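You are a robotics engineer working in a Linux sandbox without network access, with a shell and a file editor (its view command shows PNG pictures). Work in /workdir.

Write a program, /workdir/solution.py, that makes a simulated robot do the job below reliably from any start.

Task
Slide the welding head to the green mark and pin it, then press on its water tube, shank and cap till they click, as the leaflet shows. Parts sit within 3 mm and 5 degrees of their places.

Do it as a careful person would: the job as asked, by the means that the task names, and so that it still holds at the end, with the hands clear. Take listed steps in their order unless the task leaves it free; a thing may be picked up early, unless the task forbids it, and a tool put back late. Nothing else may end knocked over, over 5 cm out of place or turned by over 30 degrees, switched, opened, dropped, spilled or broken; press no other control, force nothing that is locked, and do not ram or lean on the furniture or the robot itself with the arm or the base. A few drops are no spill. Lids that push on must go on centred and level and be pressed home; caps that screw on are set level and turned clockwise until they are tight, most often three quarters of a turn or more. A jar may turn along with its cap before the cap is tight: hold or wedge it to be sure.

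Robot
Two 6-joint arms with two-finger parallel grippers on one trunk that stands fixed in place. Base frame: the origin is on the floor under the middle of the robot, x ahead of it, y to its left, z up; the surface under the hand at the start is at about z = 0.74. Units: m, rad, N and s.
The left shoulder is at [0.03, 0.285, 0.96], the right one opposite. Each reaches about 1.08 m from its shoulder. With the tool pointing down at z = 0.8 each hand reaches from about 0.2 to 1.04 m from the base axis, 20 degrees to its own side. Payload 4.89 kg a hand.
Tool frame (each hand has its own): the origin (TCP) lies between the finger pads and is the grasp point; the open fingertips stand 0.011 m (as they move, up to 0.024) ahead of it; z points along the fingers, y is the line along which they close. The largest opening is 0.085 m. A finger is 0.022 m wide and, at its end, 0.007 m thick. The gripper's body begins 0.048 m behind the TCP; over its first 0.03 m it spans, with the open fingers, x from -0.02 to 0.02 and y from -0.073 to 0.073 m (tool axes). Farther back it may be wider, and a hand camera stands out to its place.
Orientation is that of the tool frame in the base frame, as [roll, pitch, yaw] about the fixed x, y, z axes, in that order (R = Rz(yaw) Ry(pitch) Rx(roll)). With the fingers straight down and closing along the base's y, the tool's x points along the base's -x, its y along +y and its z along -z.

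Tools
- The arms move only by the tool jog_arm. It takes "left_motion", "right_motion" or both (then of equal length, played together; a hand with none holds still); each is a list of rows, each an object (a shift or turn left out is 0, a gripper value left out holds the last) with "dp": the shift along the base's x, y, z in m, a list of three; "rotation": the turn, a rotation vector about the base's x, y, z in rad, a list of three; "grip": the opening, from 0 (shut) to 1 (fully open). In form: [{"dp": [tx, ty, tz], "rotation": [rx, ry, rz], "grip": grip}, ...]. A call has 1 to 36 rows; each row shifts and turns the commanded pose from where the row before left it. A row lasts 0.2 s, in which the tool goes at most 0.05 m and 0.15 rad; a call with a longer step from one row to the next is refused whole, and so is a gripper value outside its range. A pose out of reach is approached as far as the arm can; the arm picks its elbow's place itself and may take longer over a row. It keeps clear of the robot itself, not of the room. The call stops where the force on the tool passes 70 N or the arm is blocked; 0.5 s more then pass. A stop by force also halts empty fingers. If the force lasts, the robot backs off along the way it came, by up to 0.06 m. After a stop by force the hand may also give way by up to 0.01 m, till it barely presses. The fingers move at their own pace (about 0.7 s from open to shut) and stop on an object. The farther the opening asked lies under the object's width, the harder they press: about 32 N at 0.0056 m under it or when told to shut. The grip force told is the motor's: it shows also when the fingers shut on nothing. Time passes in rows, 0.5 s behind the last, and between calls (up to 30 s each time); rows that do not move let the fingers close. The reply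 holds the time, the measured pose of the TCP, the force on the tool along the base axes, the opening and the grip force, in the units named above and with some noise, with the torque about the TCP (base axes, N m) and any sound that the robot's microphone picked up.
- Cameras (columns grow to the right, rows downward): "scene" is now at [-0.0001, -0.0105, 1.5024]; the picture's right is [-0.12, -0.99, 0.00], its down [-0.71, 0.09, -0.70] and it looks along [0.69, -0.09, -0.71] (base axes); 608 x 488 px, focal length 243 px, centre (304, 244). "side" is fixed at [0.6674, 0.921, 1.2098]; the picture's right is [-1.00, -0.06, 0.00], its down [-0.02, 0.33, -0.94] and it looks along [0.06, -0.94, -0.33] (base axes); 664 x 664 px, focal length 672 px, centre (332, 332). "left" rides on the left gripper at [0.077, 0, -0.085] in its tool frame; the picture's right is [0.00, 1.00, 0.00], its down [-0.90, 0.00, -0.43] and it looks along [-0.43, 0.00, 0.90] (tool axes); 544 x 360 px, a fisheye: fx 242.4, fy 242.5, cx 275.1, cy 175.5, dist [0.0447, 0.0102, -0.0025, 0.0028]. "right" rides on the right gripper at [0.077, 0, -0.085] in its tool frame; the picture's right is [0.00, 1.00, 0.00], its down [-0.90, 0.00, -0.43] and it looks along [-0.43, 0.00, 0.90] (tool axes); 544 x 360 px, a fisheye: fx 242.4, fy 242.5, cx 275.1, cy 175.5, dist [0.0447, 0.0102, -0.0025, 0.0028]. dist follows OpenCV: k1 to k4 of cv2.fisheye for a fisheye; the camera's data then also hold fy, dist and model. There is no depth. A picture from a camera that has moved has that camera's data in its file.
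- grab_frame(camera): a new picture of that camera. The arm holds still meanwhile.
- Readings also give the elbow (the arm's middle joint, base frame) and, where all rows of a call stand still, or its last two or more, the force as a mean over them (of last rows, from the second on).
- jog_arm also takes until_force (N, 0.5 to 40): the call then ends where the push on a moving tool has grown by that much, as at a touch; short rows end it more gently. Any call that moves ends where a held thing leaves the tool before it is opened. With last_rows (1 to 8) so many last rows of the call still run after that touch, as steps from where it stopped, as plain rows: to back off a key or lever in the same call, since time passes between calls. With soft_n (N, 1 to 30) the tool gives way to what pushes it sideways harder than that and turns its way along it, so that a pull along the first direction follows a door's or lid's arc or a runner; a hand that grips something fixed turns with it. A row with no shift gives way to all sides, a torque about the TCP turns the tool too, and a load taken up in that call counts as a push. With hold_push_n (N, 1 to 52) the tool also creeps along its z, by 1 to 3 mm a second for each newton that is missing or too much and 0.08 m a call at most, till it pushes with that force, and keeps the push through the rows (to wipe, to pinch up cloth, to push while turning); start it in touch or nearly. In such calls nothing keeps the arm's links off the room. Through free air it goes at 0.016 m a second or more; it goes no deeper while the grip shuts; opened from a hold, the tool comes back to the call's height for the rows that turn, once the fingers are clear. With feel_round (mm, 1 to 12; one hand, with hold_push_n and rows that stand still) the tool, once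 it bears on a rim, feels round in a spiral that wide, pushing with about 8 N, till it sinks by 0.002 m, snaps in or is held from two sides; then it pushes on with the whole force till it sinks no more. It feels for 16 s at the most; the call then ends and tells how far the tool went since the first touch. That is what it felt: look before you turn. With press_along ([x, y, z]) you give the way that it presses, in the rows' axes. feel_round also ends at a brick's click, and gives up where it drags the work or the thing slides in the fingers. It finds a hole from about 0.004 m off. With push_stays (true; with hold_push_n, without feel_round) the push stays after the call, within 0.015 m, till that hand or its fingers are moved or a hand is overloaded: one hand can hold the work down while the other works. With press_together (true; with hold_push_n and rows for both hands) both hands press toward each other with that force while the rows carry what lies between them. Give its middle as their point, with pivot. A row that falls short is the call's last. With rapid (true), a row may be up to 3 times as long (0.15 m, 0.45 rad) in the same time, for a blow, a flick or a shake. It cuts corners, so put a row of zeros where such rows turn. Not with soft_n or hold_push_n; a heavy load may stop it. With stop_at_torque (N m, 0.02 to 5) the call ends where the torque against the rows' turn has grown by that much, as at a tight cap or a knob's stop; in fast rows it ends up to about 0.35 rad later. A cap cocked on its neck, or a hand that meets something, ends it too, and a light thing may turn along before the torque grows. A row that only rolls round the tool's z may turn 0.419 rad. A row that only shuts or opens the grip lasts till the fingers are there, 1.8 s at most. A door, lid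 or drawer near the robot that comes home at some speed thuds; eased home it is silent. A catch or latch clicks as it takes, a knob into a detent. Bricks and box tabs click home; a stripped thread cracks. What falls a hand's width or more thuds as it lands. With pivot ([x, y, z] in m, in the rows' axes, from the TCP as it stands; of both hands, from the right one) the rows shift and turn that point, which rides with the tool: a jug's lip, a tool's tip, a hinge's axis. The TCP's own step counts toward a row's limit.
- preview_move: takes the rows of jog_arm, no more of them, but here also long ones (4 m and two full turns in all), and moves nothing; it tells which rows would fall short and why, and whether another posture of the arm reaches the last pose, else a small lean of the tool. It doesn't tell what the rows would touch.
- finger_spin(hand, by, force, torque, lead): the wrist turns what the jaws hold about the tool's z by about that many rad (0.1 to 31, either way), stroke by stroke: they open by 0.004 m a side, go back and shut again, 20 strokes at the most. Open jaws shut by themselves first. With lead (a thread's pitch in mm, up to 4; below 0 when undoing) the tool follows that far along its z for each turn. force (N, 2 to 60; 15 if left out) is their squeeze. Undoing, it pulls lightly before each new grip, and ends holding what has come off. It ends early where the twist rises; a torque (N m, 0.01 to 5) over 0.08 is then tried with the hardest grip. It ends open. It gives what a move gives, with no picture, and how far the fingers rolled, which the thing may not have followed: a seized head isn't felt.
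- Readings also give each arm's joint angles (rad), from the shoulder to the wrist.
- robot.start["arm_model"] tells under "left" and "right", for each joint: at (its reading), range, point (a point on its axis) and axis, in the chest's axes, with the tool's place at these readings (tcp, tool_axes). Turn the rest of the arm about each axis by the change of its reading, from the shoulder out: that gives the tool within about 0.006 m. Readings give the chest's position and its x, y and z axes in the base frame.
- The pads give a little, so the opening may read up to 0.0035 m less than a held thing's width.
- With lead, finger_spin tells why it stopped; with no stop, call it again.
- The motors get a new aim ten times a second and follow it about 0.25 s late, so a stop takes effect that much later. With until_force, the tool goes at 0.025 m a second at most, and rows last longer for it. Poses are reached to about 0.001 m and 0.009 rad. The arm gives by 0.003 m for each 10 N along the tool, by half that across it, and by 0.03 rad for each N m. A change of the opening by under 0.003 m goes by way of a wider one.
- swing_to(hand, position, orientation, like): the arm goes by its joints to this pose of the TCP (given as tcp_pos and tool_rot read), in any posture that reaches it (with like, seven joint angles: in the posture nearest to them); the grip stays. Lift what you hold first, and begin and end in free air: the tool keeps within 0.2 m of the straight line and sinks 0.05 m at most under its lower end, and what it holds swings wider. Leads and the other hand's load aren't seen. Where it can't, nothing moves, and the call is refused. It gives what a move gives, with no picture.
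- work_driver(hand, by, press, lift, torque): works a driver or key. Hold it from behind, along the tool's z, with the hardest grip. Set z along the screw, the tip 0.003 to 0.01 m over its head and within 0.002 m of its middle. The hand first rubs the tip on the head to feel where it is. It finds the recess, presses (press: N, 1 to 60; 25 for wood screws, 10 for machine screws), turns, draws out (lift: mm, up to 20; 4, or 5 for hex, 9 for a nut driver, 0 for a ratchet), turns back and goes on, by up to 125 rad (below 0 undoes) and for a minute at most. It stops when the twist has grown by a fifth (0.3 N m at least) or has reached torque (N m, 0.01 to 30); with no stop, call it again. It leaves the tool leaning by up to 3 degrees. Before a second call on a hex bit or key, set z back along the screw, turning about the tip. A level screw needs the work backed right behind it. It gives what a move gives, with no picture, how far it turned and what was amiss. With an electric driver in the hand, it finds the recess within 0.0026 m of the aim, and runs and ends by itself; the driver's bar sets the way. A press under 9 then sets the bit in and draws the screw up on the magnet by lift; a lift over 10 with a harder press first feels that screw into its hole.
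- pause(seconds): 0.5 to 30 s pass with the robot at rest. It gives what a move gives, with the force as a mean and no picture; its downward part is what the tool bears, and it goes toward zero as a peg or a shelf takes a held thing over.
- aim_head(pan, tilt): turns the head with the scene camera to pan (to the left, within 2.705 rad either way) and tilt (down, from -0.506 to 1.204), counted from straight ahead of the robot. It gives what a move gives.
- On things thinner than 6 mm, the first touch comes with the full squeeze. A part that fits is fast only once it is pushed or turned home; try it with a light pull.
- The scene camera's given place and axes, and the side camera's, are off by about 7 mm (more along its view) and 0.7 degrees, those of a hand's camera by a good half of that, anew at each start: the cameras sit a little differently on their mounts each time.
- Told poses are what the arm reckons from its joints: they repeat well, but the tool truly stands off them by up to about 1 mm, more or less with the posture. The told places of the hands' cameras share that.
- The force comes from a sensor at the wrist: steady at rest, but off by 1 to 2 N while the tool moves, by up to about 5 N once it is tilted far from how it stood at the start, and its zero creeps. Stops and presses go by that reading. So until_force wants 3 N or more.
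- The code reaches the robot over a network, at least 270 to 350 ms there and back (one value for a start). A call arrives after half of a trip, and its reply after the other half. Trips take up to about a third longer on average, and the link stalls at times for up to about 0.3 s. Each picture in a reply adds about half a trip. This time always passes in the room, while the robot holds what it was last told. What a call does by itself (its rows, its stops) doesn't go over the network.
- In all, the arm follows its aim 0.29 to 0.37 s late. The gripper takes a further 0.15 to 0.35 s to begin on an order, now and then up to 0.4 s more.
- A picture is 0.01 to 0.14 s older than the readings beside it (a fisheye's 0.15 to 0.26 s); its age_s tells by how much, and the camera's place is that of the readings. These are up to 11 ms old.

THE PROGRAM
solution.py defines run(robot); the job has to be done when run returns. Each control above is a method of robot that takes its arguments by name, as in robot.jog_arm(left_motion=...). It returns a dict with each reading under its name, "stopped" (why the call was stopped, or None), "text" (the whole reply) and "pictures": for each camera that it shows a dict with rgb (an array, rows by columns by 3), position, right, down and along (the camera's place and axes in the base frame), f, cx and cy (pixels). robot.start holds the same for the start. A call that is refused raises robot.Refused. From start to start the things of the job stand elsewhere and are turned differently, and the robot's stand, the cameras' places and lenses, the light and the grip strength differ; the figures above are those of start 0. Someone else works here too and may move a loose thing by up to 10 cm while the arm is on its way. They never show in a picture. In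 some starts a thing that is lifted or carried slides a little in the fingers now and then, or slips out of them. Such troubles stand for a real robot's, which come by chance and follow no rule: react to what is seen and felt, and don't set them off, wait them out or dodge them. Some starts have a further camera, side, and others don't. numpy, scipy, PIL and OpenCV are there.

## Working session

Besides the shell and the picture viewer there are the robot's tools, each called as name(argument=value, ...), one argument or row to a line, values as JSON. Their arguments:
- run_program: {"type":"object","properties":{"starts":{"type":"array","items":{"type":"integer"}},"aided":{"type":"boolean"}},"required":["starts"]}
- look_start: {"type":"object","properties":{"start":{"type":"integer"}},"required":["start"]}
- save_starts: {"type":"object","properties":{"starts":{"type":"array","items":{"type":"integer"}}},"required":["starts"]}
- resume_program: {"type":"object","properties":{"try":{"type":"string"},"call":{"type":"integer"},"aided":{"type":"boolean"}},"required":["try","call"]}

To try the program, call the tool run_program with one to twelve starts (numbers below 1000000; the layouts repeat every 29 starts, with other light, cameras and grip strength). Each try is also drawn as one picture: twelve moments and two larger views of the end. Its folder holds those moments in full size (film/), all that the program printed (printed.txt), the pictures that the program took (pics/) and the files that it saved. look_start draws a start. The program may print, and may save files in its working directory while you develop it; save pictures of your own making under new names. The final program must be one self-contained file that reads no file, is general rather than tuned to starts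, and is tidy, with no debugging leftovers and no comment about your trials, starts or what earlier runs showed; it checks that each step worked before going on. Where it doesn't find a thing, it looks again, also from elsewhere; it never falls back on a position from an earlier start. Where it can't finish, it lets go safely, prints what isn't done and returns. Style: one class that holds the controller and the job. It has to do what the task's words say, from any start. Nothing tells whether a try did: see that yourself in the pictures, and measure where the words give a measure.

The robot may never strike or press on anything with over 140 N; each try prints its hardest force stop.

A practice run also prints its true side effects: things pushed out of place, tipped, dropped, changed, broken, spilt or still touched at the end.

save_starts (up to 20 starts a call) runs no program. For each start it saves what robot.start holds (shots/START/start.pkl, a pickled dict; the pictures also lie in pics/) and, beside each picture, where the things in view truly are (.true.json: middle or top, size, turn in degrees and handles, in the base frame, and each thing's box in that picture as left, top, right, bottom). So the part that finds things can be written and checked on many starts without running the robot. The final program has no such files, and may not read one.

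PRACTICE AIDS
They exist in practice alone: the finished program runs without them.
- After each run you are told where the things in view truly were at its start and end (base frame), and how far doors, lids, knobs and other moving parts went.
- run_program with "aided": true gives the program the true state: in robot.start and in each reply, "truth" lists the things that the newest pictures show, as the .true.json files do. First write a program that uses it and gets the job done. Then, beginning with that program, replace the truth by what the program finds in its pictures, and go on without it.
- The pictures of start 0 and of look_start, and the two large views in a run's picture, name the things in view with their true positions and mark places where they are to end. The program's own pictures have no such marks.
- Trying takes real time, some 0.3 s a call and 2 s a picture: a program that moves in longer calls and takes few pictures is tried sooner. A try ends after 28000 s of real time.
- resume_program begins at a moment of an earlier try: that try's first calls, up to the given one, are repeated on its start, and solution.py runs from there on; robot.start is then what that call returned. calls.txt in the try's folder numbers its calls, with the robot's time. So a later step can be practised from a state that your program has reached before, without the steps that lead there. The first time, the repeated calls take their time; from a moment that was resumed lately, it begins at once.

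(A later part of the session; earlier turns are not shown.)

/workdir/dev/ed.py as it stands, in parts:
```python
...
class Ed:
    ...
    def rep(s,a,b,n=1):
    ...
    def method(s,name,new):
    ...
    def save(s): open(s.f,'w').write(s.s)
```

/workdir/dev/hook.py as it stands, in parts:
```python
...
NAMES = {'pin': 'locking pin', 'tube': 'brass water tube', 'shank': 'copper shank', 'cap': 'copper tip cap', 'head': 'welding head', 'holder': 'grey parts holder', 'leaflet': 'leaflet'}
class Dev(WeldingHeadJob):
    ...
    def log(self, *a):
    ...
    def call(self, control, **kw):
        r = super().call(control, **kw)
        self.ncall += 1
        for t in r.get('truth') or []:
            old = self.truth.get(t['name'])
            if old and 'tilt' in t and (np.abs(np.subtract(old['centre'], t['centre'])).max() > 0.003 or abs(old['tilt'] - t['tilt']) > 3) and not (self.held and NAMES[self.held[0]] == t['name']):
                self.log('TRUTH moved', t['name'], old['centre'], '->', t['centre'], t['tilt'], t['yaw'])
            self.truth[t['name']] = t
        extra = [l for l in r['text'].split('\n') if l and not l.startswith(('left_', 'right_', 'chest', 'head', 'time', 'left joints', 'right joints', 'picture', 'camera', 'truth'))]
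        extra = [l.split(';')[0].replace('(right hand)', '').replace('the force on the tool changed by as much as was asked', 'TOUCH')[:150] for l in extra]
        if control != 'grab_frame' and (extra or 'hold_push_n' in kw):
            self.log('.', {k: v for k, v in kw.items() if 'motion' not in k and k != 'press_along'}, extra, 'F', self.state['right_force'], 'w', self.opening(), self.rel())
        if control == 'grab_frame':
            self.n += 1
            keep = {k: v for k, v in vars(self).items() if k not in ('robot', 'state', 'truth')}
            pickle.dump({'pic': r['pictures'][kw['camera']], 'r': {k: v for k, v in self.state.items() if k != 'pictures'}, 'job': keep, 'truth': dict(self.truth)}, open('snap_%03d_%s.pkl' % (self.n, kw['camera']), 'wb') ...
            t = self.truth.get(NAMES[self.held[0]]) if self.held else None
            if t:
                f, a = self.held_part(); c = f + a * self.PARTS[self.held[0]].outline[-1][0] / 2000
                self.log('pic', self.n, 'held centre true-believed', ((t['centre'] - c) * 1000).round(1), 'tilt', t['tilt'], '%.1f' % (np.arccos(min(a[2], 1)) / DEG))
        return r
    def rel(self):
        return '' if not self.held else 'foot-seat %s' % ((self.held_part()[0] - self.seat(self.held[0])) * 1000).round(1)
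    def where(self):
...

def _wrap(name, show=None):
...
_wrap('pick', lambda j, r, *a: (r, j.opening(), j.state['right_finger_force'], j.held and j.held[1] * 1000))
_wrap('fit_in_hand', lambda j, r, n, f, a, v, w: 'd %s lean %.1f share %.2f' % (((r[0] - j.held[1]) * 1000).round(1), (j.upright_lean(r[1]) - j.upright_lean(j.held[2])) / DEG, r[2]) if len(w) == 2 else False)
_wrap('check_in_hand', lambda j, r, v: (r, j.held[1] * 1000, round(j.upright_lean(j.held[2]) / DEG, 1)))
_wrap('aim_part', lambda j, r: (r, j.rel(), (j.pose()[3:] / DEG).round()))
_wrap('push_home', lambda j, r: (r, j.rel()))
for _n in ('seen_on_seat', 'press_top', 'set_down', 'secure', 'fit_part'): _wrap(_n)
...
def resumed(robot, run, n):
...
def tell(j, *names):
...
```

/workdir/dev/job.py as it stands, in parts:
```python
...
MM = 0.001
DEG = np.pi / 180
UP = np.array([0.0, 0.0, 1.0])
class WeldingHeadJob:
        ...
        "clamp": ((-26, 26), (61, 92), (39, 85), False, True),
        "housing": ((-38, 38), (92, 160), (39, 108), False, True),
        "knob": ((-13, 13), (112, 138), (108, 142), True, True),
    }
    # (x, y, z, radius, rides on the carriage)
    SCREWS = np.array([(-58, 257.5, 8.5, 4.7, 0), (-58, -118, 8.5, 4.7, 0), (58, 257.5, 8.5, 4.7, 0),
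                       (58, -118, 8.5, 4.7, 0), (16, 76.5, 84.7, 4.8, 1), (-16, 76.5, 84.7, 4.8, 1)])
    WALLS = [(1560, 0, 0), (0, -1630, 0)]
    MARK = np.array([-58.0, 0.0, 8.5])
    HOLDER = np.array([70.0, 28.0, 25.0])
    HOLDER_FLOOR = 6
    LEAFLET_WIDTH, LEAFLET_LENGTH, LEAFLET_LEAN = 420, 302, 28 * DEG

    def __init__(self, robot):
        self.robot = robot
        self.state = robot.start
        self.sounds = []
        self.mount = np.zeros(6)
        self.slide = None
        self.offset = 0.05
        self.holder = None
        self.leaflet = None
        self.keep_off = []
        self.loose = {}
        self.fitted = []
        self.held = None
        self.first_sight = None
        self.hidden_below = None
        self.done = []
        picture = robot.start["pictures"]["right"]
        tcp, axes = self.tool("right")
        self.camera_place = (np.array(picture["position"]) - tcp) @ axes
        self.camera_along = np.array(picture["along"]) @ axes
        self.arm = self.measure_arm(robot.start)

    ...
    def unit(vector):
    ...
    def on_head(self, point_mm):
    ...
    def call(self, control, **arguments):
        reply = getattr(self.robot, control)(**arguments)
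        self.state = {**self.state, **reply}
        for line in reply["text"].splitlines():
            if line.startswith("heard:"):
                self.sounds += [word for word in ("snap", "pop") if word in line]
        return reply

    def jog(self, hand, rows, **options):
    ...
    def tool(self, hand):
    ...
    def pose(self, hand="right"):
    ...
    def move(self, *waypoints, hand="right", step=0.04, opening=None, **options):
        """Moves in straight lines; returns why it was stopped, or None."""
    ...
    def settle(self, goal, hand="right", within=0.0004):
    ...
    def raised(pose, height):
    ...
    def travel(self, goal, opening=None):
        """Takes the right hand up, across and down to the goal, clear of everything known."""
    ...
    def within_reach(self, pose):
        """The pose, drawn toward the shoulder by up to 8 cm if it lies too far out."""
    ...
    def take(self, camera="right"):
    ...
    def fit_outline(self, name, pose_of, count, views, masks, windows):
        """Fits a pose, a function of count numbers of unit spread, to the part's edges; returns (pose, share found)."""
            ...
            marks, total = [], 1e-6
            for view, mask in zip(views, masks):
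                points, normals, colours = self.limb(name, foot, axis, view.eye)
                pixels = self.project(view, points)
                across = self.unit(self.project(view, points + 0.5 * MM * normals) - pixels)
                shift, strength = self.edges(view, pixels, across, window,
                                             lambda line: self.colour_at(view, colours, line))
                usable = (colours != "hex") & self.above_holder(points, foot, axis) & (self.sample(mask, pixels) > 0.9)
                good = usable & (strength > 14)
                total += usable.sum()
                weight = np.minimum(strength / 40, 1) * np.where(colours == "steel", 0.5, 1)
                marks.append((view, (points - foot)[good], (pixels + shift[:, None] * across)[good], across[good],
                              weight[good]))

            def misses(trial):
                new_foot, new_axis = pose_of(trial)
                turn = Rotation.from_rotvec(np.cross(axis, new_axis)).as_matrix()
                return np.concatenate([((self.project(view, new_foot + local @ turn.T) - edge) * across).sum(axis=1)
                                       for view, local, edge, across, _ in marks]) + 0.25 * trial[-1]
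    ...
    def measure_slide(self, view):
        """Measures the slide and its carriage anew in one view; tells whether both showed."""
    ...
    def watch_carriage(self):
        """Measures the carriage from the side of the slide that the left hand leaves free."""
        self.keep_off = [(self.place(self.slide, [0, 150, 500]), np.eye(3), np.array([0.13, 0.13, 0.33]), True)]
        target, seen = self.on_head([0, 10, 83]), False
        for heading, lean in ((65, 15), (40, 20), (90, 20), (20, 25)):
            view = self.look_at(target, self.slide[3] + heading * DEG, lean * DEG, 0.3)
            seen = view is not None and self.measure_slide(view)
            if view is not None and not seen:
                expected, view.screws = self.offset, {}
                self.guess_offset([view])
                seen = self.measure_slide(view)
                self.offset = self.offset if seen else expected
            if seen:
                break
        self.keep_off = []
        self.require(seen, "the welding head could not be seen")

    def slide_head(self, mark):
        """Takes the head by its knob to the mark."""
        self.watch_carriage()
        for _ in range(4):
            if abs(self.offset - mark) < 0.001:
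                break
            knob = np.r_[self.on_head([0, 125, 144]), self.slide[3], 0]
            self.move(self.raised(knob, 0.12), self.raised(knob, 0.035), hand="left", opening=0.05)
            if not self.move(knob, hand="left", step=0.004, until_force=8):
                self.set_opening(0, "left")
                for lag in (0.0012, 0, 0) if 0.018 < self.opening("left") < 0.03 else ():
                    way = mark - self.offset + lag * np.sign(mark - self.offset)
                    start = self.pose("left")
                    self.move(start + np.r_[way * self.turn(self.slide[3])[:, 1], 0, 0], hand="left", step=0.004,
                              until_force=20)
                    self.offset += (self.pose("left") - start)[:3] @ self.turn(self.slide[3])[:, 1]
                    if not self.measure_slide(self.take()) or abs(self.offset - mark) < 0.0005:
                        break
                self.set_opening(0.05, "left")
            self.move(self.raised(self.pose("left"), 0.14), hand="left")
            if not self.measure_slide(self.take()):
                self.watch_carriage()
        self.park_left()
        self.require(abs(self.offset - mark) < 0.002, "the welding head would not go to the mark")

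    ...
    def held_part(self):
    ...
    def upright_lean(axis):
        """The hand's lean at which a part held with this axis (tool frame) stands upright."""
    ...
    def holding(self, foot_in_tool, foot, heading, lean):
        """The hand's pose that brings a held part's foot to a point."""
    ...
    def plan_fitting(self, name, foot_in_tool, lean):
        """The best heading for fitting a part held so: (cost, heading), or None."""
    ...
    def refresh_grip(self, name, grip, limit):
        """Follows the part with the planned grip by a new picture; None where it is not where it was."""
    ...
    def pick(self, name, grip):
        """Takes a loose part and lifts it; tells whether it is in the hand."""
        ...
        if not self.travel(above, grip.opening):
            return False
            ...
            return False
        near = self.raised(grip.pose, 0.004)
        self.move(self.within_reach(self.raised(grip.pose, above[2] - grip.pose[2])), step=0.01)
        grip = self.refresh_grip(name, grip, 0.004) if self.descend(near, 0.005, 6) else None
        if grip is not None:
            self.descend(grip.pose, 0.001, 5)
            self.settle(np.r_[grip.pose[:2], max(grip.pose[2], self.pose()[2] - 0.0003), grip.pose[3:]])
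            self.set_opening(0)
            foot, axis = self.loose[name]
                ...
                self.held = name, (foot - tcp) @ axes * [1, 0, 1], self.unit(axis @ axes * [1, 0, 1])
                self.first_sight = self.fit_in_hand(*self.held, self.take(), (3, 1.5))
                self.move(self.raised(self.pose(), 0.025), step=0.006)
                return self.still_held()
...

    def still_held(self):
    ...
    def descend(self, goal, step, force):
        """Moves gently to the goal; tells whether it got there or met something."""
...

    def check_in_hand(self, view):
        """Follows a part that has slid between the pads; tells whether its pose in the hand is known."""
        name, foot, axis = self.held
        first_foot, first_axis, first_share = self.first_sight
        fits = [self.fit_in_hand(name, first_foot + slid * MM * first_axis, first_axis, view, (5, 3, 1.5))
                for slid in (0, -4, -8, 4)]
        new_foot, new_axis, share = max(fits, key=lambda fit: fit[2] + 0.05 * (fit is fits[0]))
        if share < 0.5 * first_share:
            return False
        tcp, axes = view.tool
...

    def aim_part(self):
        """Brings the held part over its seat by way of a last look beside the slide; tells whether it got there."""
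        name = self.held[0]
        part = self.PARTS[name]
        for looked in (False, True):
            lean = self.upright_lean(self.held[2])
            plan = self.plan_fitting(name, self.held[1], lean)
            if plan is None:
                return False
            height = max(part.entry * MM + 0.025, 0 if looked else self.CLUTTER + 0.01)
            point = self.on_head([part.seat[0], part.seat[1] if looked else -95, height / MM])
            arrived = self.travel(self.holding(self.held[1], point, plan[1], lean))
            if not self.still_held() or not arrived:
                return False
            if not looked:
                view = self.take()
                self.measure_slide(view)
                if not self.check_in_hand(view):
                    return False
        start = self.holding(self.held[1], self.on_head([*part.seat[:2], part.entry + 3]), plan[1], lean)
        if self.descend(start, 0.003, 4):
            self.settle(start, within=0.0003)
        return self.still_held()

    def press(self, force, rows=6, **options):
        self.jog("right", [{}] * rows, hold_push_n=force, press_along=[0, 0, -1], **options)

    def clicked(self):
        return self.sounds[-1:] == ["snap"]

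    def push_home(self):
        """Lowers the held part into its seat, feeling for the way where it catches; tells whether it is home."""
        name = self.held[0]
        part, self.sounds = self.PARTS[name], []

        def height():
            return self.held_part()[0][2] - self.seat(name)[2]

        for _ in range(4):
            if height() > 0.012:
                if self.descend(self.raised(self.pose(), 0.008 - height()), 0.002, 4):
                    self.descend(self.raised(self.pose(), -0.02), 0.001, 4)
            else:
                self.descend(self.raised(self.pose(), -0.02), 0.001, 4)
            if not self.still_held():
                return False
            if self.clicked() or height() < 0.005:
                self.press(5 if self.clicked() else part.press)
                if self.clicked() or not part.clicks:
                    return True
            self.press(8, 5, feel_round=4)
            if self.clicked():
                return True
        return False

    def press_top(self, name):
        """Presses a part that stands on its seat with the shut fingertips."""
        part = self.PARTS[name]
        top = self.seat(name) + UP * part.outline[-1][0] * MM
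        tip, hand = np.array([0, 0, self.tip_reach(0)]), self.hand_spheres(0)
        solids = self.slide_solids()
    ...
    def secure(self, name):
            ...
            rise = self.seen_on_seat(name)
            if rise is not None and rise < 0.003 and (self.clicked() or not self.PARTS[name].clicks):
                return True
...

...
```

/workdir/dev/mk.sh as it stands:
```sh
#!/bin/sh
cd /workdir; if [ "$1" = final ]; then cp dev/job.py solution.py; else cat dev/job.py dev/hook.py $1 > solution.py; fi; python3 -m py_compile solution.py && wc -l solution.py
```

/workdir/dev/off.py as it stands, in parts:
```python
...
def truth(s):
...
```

```bash
cd /workdir; cut -c1-230 runs/016_start28/printed.txt
```

```text
up foot-seat [  0.7   0.1 128.4] [0. 0. 0.] [0. 0.] [0.623 0.389 0.    1.606 2.279 1.766 0.592]
down foot-seat [  1.   -0.2 126.9] [ 0.2 -0.3 -1.6] [0. 2.] [0.623 0.391 0.    1.607 2.283 1.768 0.592]
down foot-seat [  0.2   0.  125.2] [-0.6 -0.1 -3.3] [0. 2.] [0.625 0.393 0.    1.611 2.288 1.768 0.592]
down foot-seat [  0.7   0.  122. ] [-0.1 -0.1 -6.5] [0. 2.] [0.625 0.394 0.    1.614 2.295 1.768 0.592]
down foot-seat [  0.7   0.1 120.4] [-0.1  0.  -8.1] [0. 2.] [0.625 0.398 0.    1.616 2.299 1.768 0.592]
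down foot-seat [  0.7   0.  118.9] [-0.1 -0.1 -9.6] [0. 2.] [0.623 0.4   0.    1.618 2.302 1.768 0.592]
down foot-seat [  0.9   0.3 117.1] [  0.1   0.2 -11.4] [0. 2.] [0.623 0.401 0.    1.62  2.307 1.768 0.592]
down foot-seat [  0.    0.  115.1] [ -0.8  -0.1 -13.4] [0. 2.] [0.625 0.401 0.    1.625 2.311 1.768 0.592]
down foot-seat [  0.3   0.1 112.4] [ -0.4   0.  -16. ] [0. 0.] [0.625 0.405 0.    1.627 2.318 1.768 0.592]
down foot-seat [  0.7   0.  110.6] [ -0.1  -0.1 -17.9] [0. 2.] [0.625 0.408 0.    1.628 2.321 1.768 0.592]
down foot-seat [  0.7   0.  108.5] [ -0.1  -0.1 -20. ] [0. 2.] [0.625 0.41  0.    1.632 2.327 1.768 0.592]
down foot-seat [  0.9   0.1 106.8] [  0.1   0.  -21.7] [0. 2.] [0.623 0.412 0.    1.634 2.33  1.768 0.592]
down foot-seat [  0.9   0.1 104.9] [  0.1   0.  -23.6] [0. 2.] [0.623 0.414 0.    1.635 2.335 1.768 0.592]
wait foot-seat [  0.8   0.1 104.8] [  0.    0.  -23.7] [0. 2.] [0.623 0.414 0.    1.635 2.335 1.768 0.592]
[0.3, 0, 0] foot-seat [  0.8   0.1 104.9] [  0.    0.  -23.6] [0. 2.] [0.623 0.414 0.    1.635 2.335 1.768 0.592]
[0.3, 0, 0] foot-seat [  0.8   0.1 104.9] [  0.    0.  -23.6] [0. 2.] [0.623 0.414 0.    1.635 2.335 1.768 0.592]
[0.3, 0, 0] foot-seat [  0.8   0.1 104.9] [  0.    0.  -23.6] [0. 2.] [0.623 0.414 0.    1.635 2.335 1.768 0.592]
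[0.3, 0, 0] foot-seat [  2.3  -0.2 105.1] [  1.5  -0.3 -23.4] [0. 2.] [0.623 0.415 0.    1.634 2.334 1.766 0.59 ]
[0.3, 0, 0] foot-seat [  2.3  -0.1 105.2] [  1.5  -0.2 -23.3] [0. 2.] [0.623 0.415 0.    1.634 2.335 1.766 0.59 ]
[0.3, 0, 0] foot-seat [  2.3  -0.1 105.2] [  1.5  -0.2 -23.3] [0. 2.] [0.623 0.415 0.    1.634 2.335 1.766 0.59 ]
[-0.3, 0, 0] foot-seat [  2.3  -0.1 105.1] [  1.5  -0.2 -23.4] [0. 2.] [0.623 0.415 0.    1.634 2.335 1.766 0.59 ]
[-0.3, 0, 0] foot-seat [  2.3  -0.1 105.1] [  1.5  -0.2 -23.4] [0. 2.] [0.623 0.415 0.    1.634 2.335 1.766 0.59 ]
[-0.3, 0, 0] foot-seat [  2.3  -0.1 105.2] [  1.5  -0.2 -23.3] [0. 2.] [0.623 0.415 0.    1.634 2.335 1.766 0.59 ]
[-0.3, 0, 0] foot-seat [  1.3   0.2 104.4] [  0.5   0.1 -24.1] [0. 2.] [0.623 0.415 0.    1.635 2.337 1.768 0.592]
[-0.3, 0, 0] foot-seat [  1.3   0.1 104.4] [  0.5   0.  -24.1] [0. 2.] [0.623 0.415 0.    1.635 2.337 1.768 0.592]
[-0.3, 0, 0] foot-seat [  0.6   0.1 104.5] [ -0.2   0.  -24. ] [0. 2.] [0.625 0.414 0.    1.637 2.335 1.768 0.592]
[0, 0.3, 0] foot-seat [  0.7   0.1 104.6] [ -0.1   0.  -23.9] [0. 2.] [0.625 0.414 0.    1.637 2.335 1.768 0.592]
[0, 0.3, 0] foot-seat [  0.7   0.1 104.6] [ -0.1   0.  -23.9] [0. 2.] [0.625 0.414 0.    1.637 2.335 1.768 0.592]
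[0, 0.3, 0] foot-seat [  0.6   1.2 104.6] [ -0.2   1.1 -23.9] [0. 2.] [0.625 0.415 0.    1.634 2.334 1.768 0.593]
[0, 0.3, 0] foot-seat [  0.7   1.2 104.7] [ -0.1   1.1 -23.8] [0. 2.] [0.625 0.415 0.    1.634 2.334 1.768 0.593]
[0, 0.3, 0] foot-seat [  0.7   1.2 104.7] [ -0.1   1.1 -23.8] [0. 2.] [0.625 0.415 0.    1.634 2.334 1.768 0.593]
[0, 0.3, 0] foot-seat [  0.9   2.1 104.8] [  0.1   2.  -23.7] [0. 2.] [0.627 0.417 0.    1.63  2.332 1.768 0.593]
[0, -0.3, 0] foot-seat [  0.9   2.1 104.9] [  0.1   2.  -23.6] [0. 2.] [0.627 0.417 0.    1.63  2.334 1.768 0.593]
[0, -0.3, 0] foot-seat [  0.8   1.1 104.5] [  0.   1. -24.] [0. 2.] [0.625 0.415 0.    1.634 2.335 1.768 0.593]
[0, -0.3, 0] foot-seat [  0.6   1.2 104.8] [ -0.2   1.1 -23.7] [0. 2.] [0.627 0.415 0.    1.634 2.335 1.768 0.593]
[0, -0.3, 0] foot-seat [  0.6   1.2 104.8] [ -0.2   1.1 -23.7] [0. 2.] [0.627 0.415 0.    1.634 2.335 1.768 0.593]
[0, -0.3, 0] foot-seat [  0.8  -0.2 104.9] [  0.   -0.3 -23.6] [0. 2.] [0.625 0.414 0.    1.635 2.335 1.768 0.592]
[0, -0.3, 0] foot-seat [  0.8  -0.1 104.9] [  0.   -0.2 -23.6] [0. 2.] [0.625 0.414 0.    1.635 2.335 1.768 0.592]
down6 foot-seat [ 0.5  0.4 98.9] [ -0.3   0.3 -29.6] [0. 2.] [0.625 0.421 0.    1.644 2.349 1.768 0.592]
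down6 foot-seat [ 1.   0.2 92.5] [  0.2   0.1 -36. ] [0. 2.] [0.625 0.428 0.    1.651 2.363 1.768 0.592]
down6 foot-seat [ 0.6  0.4 86.6] [ -0.2   0.3 -41.9] [0. 2.] [0.625 0.435 0.    1.658 2.377 1.768 0.592]
down6 foot-seat [ 0.2  0.5 80.6] [ -0.6   0.4 -47.9] [0. 2.] [0.625 0.442 0.    1.665 2.391 1.768 0.593]
```

```bash
cd /workdir/dev; cat > x1.py <<'EOF'

def run(robot):
    j = resumed(robot, '013', 30)
    j.log = lambda *a: None
    seat = j.seat('shank')
    turn = Rotation.from_rotvec([0, -1.3 * DEG, 0])
    j.held = ('shank', j.held[1] + np.array([-1.3, -0.5, 0.6]) * MM, j.held[2])
    def h(): return (j.held_part()[0] - seat)[2]
    def align(dx=0, dy=0):
        j.move(j.raised(j.pose(), 0.085 - h()), step=0.006)
        for count in range(1, 6):
            miss = (seat + np.array([dx, dy, 0]) * MM - j.held_part()[0]) * [1, 1, 0] / count
            j.jog('right', [{'dp': (miss + [0, 0, -0.003]).tolist()}])
    def sink(to): 
        d = to * MM - h(); n = int(abs(d) / 0.002) + 1
        j.jog('right', [{'dp': [0, 0, d / n]}] * n, until_force=4)
    def resnap():
        align(0, 6); j.sounds = []
        j.jog('right', [{'dp': [0, 0, -0.001]}] * 10, until_force=4); print('  rim', j.rel(), j.sounds)
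        if not j.sounds: j.press(7); print('  rim press', j.rel(), j.sounds)
        j.sounds = []
    for level, d in ((58, (1, 0)), (58, (-1, 0)), (25, (1, 0)), (25, (-1, 0)), (25, (0, 1)), (25, (0, -1))):
        align(); sink(level); print('level', level, d, j.rel(), j.sounds)
        for i in range(14):
            j.jog('right', [{'dp': [d[0] * .0005, d[1] * .0005, 0]}])
            if j.sounds: break
        print('  pop at', j.rel(), j.state['right_force'], j.sounds); tell(j, 'tube', 'shank')
        j.jog('right', [{'dp': [-d[0] * .0005, -d[1] * .0005, 0]}] * (i + 1))
        resnap()
    for sgn in (1, -1):
        align(); sink(6); print('deep', j.rel(), j.sounds)
        for i in range(10):
            tcp, ax = j.tool('right')
            j.jog('right', [{'rotation': [0, sgn * 0.7 * DEG, 0]}], pivot=(j.held_part()[0] + 0.007 * UP - tcp).tolist())
            if j.sounds: break
        print('  tilt', (i + 1) * 0.7 * sgn, j.rel(), j.state['right_force'], j.sounds); tell(j, 'tube', 'shank')
        tcp, ax = j.tool('right')
        j.jog('right', [{'rotation': [0, -sgn * 0.7 * DEG, 0]}] * (i + 1), pivot=(j.held_part()[0] + 0.007 * UP - tcp).tolist())
        resnap()
    align(); sink(6); j.jog('right', [{'dp': [0, 0, -0.001]}] * 10, until_force=4); j.press(10); print('seat', j.rel(), j.sounds); j.sounds = []
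    for i in range(12):
        j.jog('right', [{'dp': [0, 0, 0.001]}, {}, {}]); print('pull', j.rel(), j.state['right_force'], j.sounds)
        if j.sounds: break
EOF
./mk.sh dev/x1.py
```

```text
1598 solution.py
```

resume_program(
  try="013_start28",
  call=116,
  aided=true,
)

```text
start 28: the program ran to its end; ended at 500 s after 178 calls; force stops 0; side effects: wh shank is still touched; picture: runs/017_start28/film.png
truly, at the start (base frame, m): locking pin middle [0.593, -0.257, 0.765], turned -105.0 degrees; brass water tube middle [0.479, -0.218, 0.78], turned -121.0 degrees; copper shank middle [0.826, -0.047, 0.788], turned -44.0 degrees; copper tip cap middle [0.723, -0.105, 0.75], turned -148.0 degrees; welding head middle [0.565, 0.175, 0.792], slid to 0.0 (shut 0.0, open 0.05); grey parts holder middle [0.479, -0.218, 0.752], turned -121.0 degrees; leaflet middle [0.832, 0.286, 0.873], turned -83.0 degrees
truly, at the end (base frame, m): locking pin middle [0.543, 0.005, 0.776], turned -78.0 degrees; brass water tube middle [0.565, 0.049, 0.834], turned -121.0 degrees; copper shank middle [0.565, 0.049, 0.854], turned -61.0 degrees; copper tip cap middle [0.723, -0.105, 0.75], turned -148.0 degrees; welding head middle [0.565, 0.124, 0.792], slid to 0.0505 (shut 0.0, open 0.05); grey parts holder middle [0.479, -0.218, 0.752], turned -120.0 degrees; leaflet middle [0.832, 0.286, 0.873], turned -83.0 degrees
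truly, parts that move: welding head slides from 0 (shut) to 50 (open) mm: 0 at the start, 0 to 50.5 on the way, 50.5 at the end
68]
     truth copper shank [0.565, 0.049, 0.908] 0 [0.86, 0.956]
  rim foot-seat [ 0.3  5.4 66.4] []
  rim press foot-seat [ 0.8  5.8 66.3] []
level 58 (-1, 0) foot-seat [ 0.5  0.3 58.2] []
  pop at foot-seat [-2.   0.5 57.8] [0.5, 1.7, -3.5] ['pop']
     truth brass water tube [0.564, 0.049, 0.834] 1 [0.8, 0.868]
     truth copper shank [0.563, 0.05, 0.908] 1 [0.859, 0.956]
  rim foot-seat [-0.1  5.7 66.3] ['snap']
level 25 (1, 0) foot-seat [ 0.   0.  24.2] []
  pop at foot-seat [ 3.3 -0.2 24.1] [-0.7, 1.2, -2.9] ['pop']
     truth brass water tube [0.567, 0.049, 0.834] 3 [0.8, 0.868]
     truth copper shank [0.568, 0.049, 0.874] 0 [0.825, 0.922]
  rim foot-seat [-0.2  5.9 66.4] ['snap']
level 25 (-1, 0) foot-seat [ 0.1  0.3 26.1] []
  pop at foot-seat [-2.2  0.4 25.6] [0.3, 1.0, -3.3] ['pop']
     truth brass water tube [0.563, 0.049, 0.834] 3 [0.8, 0.868]
     truth copper shank [0.562, 0.05, 0.876] 1 [0.827, 0.924]
  rim foot-seat [ 0.3  6.1 66.4] ['snap']
level 25 (0, 1) foot-seat [-0.2 -0.1 26.2] []
  pop at foot-seat [ 0.3  3.2 25.7] [-0.1, 1.2, -2.4] ['pop']
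     truth brass water tube [0.565, 0.051, 0.834] 2 [0.8, 0.868]
     truth copper shank [0.565, 0.052, 0.876] 0 [0.827, 0.924]
  rim foot-seat [-0.2  6.3 66.4] ['snap']
level 25 (0, -1) foot-seat [ 0.  -0.6 23.8] []
  pop at foot-seat [ 0.6 -2.6 24. ] [-0.2, 1.0, -2.7] ['pop']
     truth brass water tube [0.565, 0.048, 0.834] 3 [0.8, 0.868]
     truth copper shank [0.565, 0.047, 0.874] 0 [0.826, 0.922]
  rim foot-seat [-0.4  5.6 66.3] ['snap']
deep foot-seat [0.2 0.  7.6] []
  tilt 3.5 foot-seat [-0.6  0.   6.9] [-0.4, 0.3, -2.3] ['pop']
     truth brass water tube [0.566, 0.049, 0.834] 1 [0.8, 0.868]
     truth copper shank [0.567, 0.049, 0.857] 3 [0.808, 0.906]
  rim foot-seat [ 0.   6.3 66.5] ['snap']
deep foot-seat [0.3 0.1 7.7] []
  tilt -1.4 foot-seat [-0.2  0.   7.4] [-0.1, 0.5, -3.2] ['pop']
     truth brass water tube [0.565, 0.049, 0.834] 1 [0.8, 0.868]
     truth copper shank [0.563, 0.05, 0.857] 2 [0.808, 0.906]
  rim foot-seat [ 0.1  5.6 66.4] ['snap']
seat foot-seat [0.4 0.5 0.6] ['snap']
pull foot-seat [0.1 0.4 0.5] [-0.6, 0.1, 4.7] []
pull foot-seat [0.1 0.5 0.5] [-0.6, -0.1, 4.8] []
pull foot-seat [0.1 0.5 0.5] [0.1, 1.1, 3.4] []
pull foot-seat [0.1 0.5 0.5] [0.2, 0.8, 0.6] []
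pull foot-seat [0.1 0.5 0.5] [2.8, 2.0, -5.4] []
pull foot-seat [0.  0.5 0.5] [2.9, 1.6, -5.3] []
pull foot-seat [0.1 0.5 0.6] [3.2, 2.1, -7.3] []
pull foot-seat [0.2 0.  4.2] [-1.1, 0.6, -2.9] ['pop']
```

```bash
cd /workdir; cut -c1-230 runs/017_start28/printed.txt
```

```text
level 58 (1, 0) foot-seat [ 0.3  0.  57.7] ['snap']
  pop at foot-seat [ 0.3  0.  57.9] [-0.3, 0.2, -2.5] ['snap']
     truth brass water tube [0.565, 0.049, 0.834] 0 [0.8, 0.868]
     truth copper shank [0.565, 0.049, 0.908] 0 [0.86, 0.956]
  rim foot-seat [ 0.3  5.4 66.4] []
  rim press foot-seat [ 0.8  5.8 66.3] []
level 58 (-1, 0) foot-seat [ 0.5  0.3 58.2] []
  pop at foot-seat [-2.   0.5 57.8] [0.5, 1.7, -3.5] ['pop']
     truth brass water tube [0.564, 0.049, 0.834] 1 [0.8, 0.868]
     truth copper shank [0.563, 0.05, 0.908] 1 [0.859, 0.956]
  rim foot-seat [-0.1  5.7 66.3] ['snap']
level 25 (1, 0) foot-seat [ 0.   0.  24.2] []
  pop at foot-seat [ 3.3 -0.2 24.1] [-0.7, 1.2, -2.9] ['pop']
     truth brass water tube [0.567, 0.049, 0.834] 3 [0.8, 0.868]
     truth copper shank [0.568, 0.049, 0.874] 0 [0.825, 0.922]
  rim foot-seat [-0.2  5.9 66.4] ['snap']
level 25 (-1, 0) foot-seat [ 0.1  0.3 26.1] []
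  pop at foot-seat [-2.2  0.4 25.6] [0.3, 1.0, -3.3] ['pop']
     truth brass water tube [0.563, 0.049, 0.834] 3 [0.8, 0.868]
     truth copper shank [0.562, 0.05, 0.876] 1 [0.827, 0.924]
  rim foot-seat [ 0.3  6.1 66.4] ['snap']
level 25 (0, 1) foot-seat [-0.2 -0.1 26.2] []
  pop at foot-seat [ 0.3  3.2 25.7] [-0.1, 1.2, -2.4] ['pop']
     truth brass water tube [0.565, 0.051, 0.834] 2 [0.8, 0.868]
     truth copper shank [0.565, 0.052, 0.876] 0 [0.827, 0.924]
  rim foot-seat [-0.2  6.3 66.4] ['snap']
level 25 (0, -1) foot-seat [ 0.  -0.6 23.8] []
  pop at foot-seat [ 0.6 -2.6 24. ] [-0.2, 1.0, -2.7] ['pop']
     truth brass water tube [0.565, 0.048, 0.834] 3 [0.8, 0.868]
     truth copper shank [0.565, 0.047, 0.874] 0 [0.826, 0.922]
  rim foot-seat [-0.4  5.6 66.3] ['snap']
deep foot-seat [0.2 0.  7.6] []
  tilt 3.5 foot-seat [-0.6  0.   6.9] [-0.4, 0.3, -2.3] ['pop']
     truth brass water tube [0.566, 0.049, 0.834] 1 [0.8, 0.868]
     truth copper shank [0.567, 0.049, 0.857] 3 [0.808, 0.906]
  rim foot-seat [ 0.   6.3 66.5] ['snap']
deep foot-seat [0.3 0.1 7.7] []
  tilt -1.4 foot-seat [-0.2  0.   7.4] [-0.1, 0.5, -3.2] ['pop']
     truth brass water tube [0.565, 0.049, 0.834] 1 [0.8, 0.868]
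     truth copper shank [0.563, 0.05, 0.857] 2 [0.808, 0.906]
  rim foot-seat [ 0.1  5.6 66.4] ['snap']
seat foot-seat [0.4 0.5 0.6] ['snap']
pull foot-seat [0.1 0.4 0.5] [-0.6, 0.1, 4.7] []
pull foot-seat [0.1 0.5 0.5] [-0.6, -0.1, 4.8] []
pull foot-seat [0.1 0.5 0.5] [0.1, 1.1, 3.4] []
pull foot-seat [0.1 0.5 0.5] [0.2, 0.8, 0.6] []
pull foot-seat [0.1 0.5 0.5] [2.8, 2.0, -5.4] []
pull foot-seat [0.  0.5 0.5] [2.9, 1.6, -5.3] []
pull foot-seat [0.1 0.5 0.6] [3.2, 2.1, -7.3] []
pull foot-seat [0.2 0.  4.2] [-1.1, 0.6, -2.9] ['pop']
```

```bash
cd /workdir/dev; python3 - <<'EOF'
from ed import Ed
e=Ed()
e.method('settle','')
e.rep('''                self.sounds += [word for word in ("snap", "pop") if word in line]
''','''                self.clicks += line.count("snap") - line.count("pop")
''')
e.rep("        self.sounds = []\n","        self.clicks = 0\n")
e.rep("        self.first_sight = None\n","")
e.rep('''                good = usable & (strength > 14)
''','''                good = usable & (strength > np.where(colours == "steel", 28, 14))
''')
e.rep('''                total += usable.sum()
''','''                total += (usable & (good | (colours != "steel"))).sum()
''')
e.method('fit_in_hand','''
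    def fit_in_hand(self, view, slid=None):
        """Fits the held part as it was gripped, or, given how far it slid, with more freedom: (foot, axis, share)."""
        (name, foot, axis), (tcp, axes) = self.held, view.tool
        length = self.PARTS[name].outline[-1][0] * MM
        pivot = foot + axis * np.clip(([0, 0, 0.012] - foot) @ axis, 0, 0.6 * length if name == "cap" else length)
        along, across, tilt = (0.7 * MM, 0.5 * MM, 1.5 * DEG) if slid is None else (4 * MM, 1.2 * MM, 5 * DEG)

        def pose_of(values):
            turn = Rotation.from_rotvec([values[4] * 0.4 * DEG, values[3] * tilt, 0])
            shift = (values[0] * along - (slid or 0)) * axis + values[1] * across * np.cross(axis, [0, 1, 0])
            new_foot = pivot + turn.apply(foot + shift - pivot) + [0, values[2] * 0.6 * MM, 0]
            return tcp + axes @ new_foot, axes @ turn.apply(axis)

        windows = (3, 1.5) if slid is None else (6, 3, 1.5)
        (new_foot, new_axis), share = self.fit_outline(name, pose_of, 5, [view], [view.free], windows)
        return (new_foot - tcp) @ axes, self.unit(new_axis @ axes * [1, 0, 1]), share
''')
e.method('check_in_hand','''
    def check_in_hand(self, view):
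        """Measures how the part sits between the pads now; tells whether it could."""
        fits = [self.fit_in_hand(view, slid) for slid in (None, 0, 0.004, 0.008, 0.013, -0.004)]
        foot, axis, share = max(fits, key=lambda fit: fit[2] + 0.06 * (fit is fits[0]))
        if share > 0.5:
            self.held = self.held[0], foot, axis
        return share > 0.5
''')
e.rep('''            self.descend(grip.pose, 0.001, 5)
            self.settle(np.r_[grip.pose[:2], max(grip.pose[2], self.pose()[2] - 0.0003), grip.pose[3:]])
''','''            self.move(grip.pose, step=0.001, until_force=5)
''')
e.rep('''                self.first_sight = self.fit_in_hand(*self.held, self.take(), (3, 1.5))
''','')
e.rep('''        near = self.raised(grip.pose, 0.004)
        self.move(self.within_reach(self.raised(grip.pose, above[2] - grip.pose[2])), step=0.01)
        grip = self.refresh_grip(name, grip, 0.004) if self.descend(near, 0.005, 6) else None
''','''        near = self.raised(grip.pose, 0.004)
        grip = self.refresh_grip(name, grip, 0.004) if self.descend(near, 0.005, 6) else None
''')
e.method('aim_part','''
    def aim_part(self):
        """Brings the held part over its seat by way of a last look beside the slide; tells whether it got there."""
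        name = self.held[0]
        part = self.PARTS[name]
        for looked in (False, True):
            lean = self.upright_lean(self.held[2])
            plan = self.plan_fitting(name, self.held[1], lean)
            if plan is None:
                return False
            height = max(part.entry * MM + 0.02, 0 if looked else self.CLUTTER + 0.01)
            point = self.on_head([part.seat[0], part.seat[1] if looked else -95, height / MM])
            arrived = self.travel(self.holding(self.held[1], point, plan[1], lean))
            if not self.still_held() or not arrived:
                return False
            if not looked:
                view = self.take()
                self.measure_slide(view)
                if not self.check_in_hand(view):
                    return False
        return True

    def over_seat(self):
        """The held part's foot, from its seat."""
        return self.held_part()[0] - self.seat(self.held[0])

    def line_up(self, aside):
        """Brings the held part just over its mate in steps that average out the arm's scatter."""
        part = self.PARTS[self.held[0]]
        rise = (part.entry - part.seat[2]) * MM + 0.018 - self.over_seat()[2]
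        if rise > 0.003:
            self.move(self.raised(self.pose(), rise), step=0.006)
        for count in range(1, 6):
            shift = (aside - self.over_seat()) * [1, 1, 0] / count - 0.003 * UP
            if self.jog("right", [{"dp": shift.tolist()}], until_force=5):
                break

    def sink(self, depth, step):
        """Goes straight down by so much; tells whether it got there or met something."""
        goal = self.pose()[2] - depth
        for _ in range(5):
            before = self.pose()[2]
            count = int(np.clip(np.ceil((before - goal) / step), 1, 36))
            stopped = self.jog("right", [{"dp": [0, 0, (goal - before) / count]}] * count, until_force=4)
            if not stopped or before - self.pose()[2] < 0.001:
                return not stopped
        return False
''')
e.method('clicked','''
    def due(self):
        """How many clicks are missing on the parts that were fitted."""
        return sum(self.PARTS[name].clicks for name in self.fitted) - self.clicks
''')
e.method('push_home','''
    def push_home(self):
        """Lowers the held part into its seat, feeling for the way where it catches; tells whether it is home."""
        name, aside = self.held[0], np.zeros(3)
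        part = self.PARTS[name]
        self.line_up(aside)
        for _ in range(6):
            near = self.over_seat()[2] < 0.008 or self.sink(self.over_seat()[2] - 0.006, 0.002)
            if name == "shank" and near and self.due() > 0:
                aside = self.over_seat()
                self.line_up(aside + 0.006 * self.tool("right")[1][:, 1])
                self.sink(0.01, 0.001)
                self.press(7)
                if self.due() > 0:
                    return False
                self.line_up(aside)
                continue
            if near:
                self.sink(0.015, 0.001)
            if not self.still_held():
                return False
            if self.due() < 0 or self.over_seat()[2] < 0.005:
                self.press(5 if self.due() < 0 else part.press)
                if self.due() < 0 or not part.clicks:
                    return True
            self.press(8, 5, feel_round=4)
            if not self.still_held():
                return False
        return False
''')
e.rep("rise < 0.003 and (self.clicked() or not self.PARTS[name].clicks):","rise < 0.003 and self.due() <= 0:")
e.rep("((65, 15), (40, 20), (90, 20), (20, 25))","((40, 10), (20, 20), (65, 5), (90, 10))")
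e.rep("for lag in (0.0012, 0, 0)","for lag in (0.0006, 0, 0)")
e.rep("MARK = np.array([-58.0, 0.0, 8.5])","MARK = np.array([-58.0, -0.4, 8.5])")
e.save()
s=open('hook.py').read()
i=s.index("_wrap('fit_in_hand'");k=s.index('\n',i)
s=s[:i]+"""_wrap('fit_in_hand', lambda j, r, v, slid=None: 'slid %s d %s lean %.1f share %.2f' % (slid, ((r[0] - j.held[1]) * 1000).round(1), (j.upright_lean(r[1]) - j.upright_lean(j.held[2])) / DEG, r[2]) if slid is None else False)"""+s[k:]
s=s.replace("""_wrap('check_in_hand', lambda j, r, v: (r, j.held[1] * 1000, round(j.upright_lean(j.held[2]) / DEG, 1)))""","""_wrap('check_in_hand', lambda j, r, v: (r, j.held[1] * 1000, round(j.upright_lean(j.held[2]) / DEG, 1), j.heldtruth()))""")
s=s.replace("""            t = self.truth.get(NAMES[self.held[0]]) if self.held else None
            if t:
                f, a = self.held_part(); c = f + a * self.PARTS[self.held[0]].outline[-1][0] / 2000
                self.log('pic', self.n, 'held centre true-believed', ((t['centre'] - c) * 1000).round(1), 'tilt', t['tilt'], '%.1f' % (np.arccos(min(a[2], 1)) / DEG))
        return r
""","""            if self.held and self.truth: self.log('pic', self.n, self.heldtruth())
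        return r
    def heldtruth(self):
        t = self.truth.get(NAMES[self.held[0]])
        if not t: return ''
        f, a = self.held_part(); c = f + a * self.PARTS[self.held[0]].outline[-1][0] / 2000
        return 'true-believed %s tilt %d / %.1f' % (((t['centre'] - c) * 1000).round(1), t['tilt'], np.arccos(min(a[2], 1)) / DEG)
""")
open('hook.py','w').write(s)
EOF
cat > brief.sh <<'EOF'
#!/bin/sh
for r in "$@"; do for d in /workdir/runs/${r}*; do echo "=== $d"; grep -v -e "measure_slide \[\] -> (True" -e "stopped in row [0-9]* : TOUCH'\] F" -e "refresh_grip.*shift" -e " secure .*True" $d/printed.txt | sed -e 's/np.float64//g; s/array//g; s/, cpu [0-9.]*//' | cut -c1-${W:-260}; done; done
EOF
chmod +x brief.sh; ./mk.sh
```

```text
1565 solution.py
```

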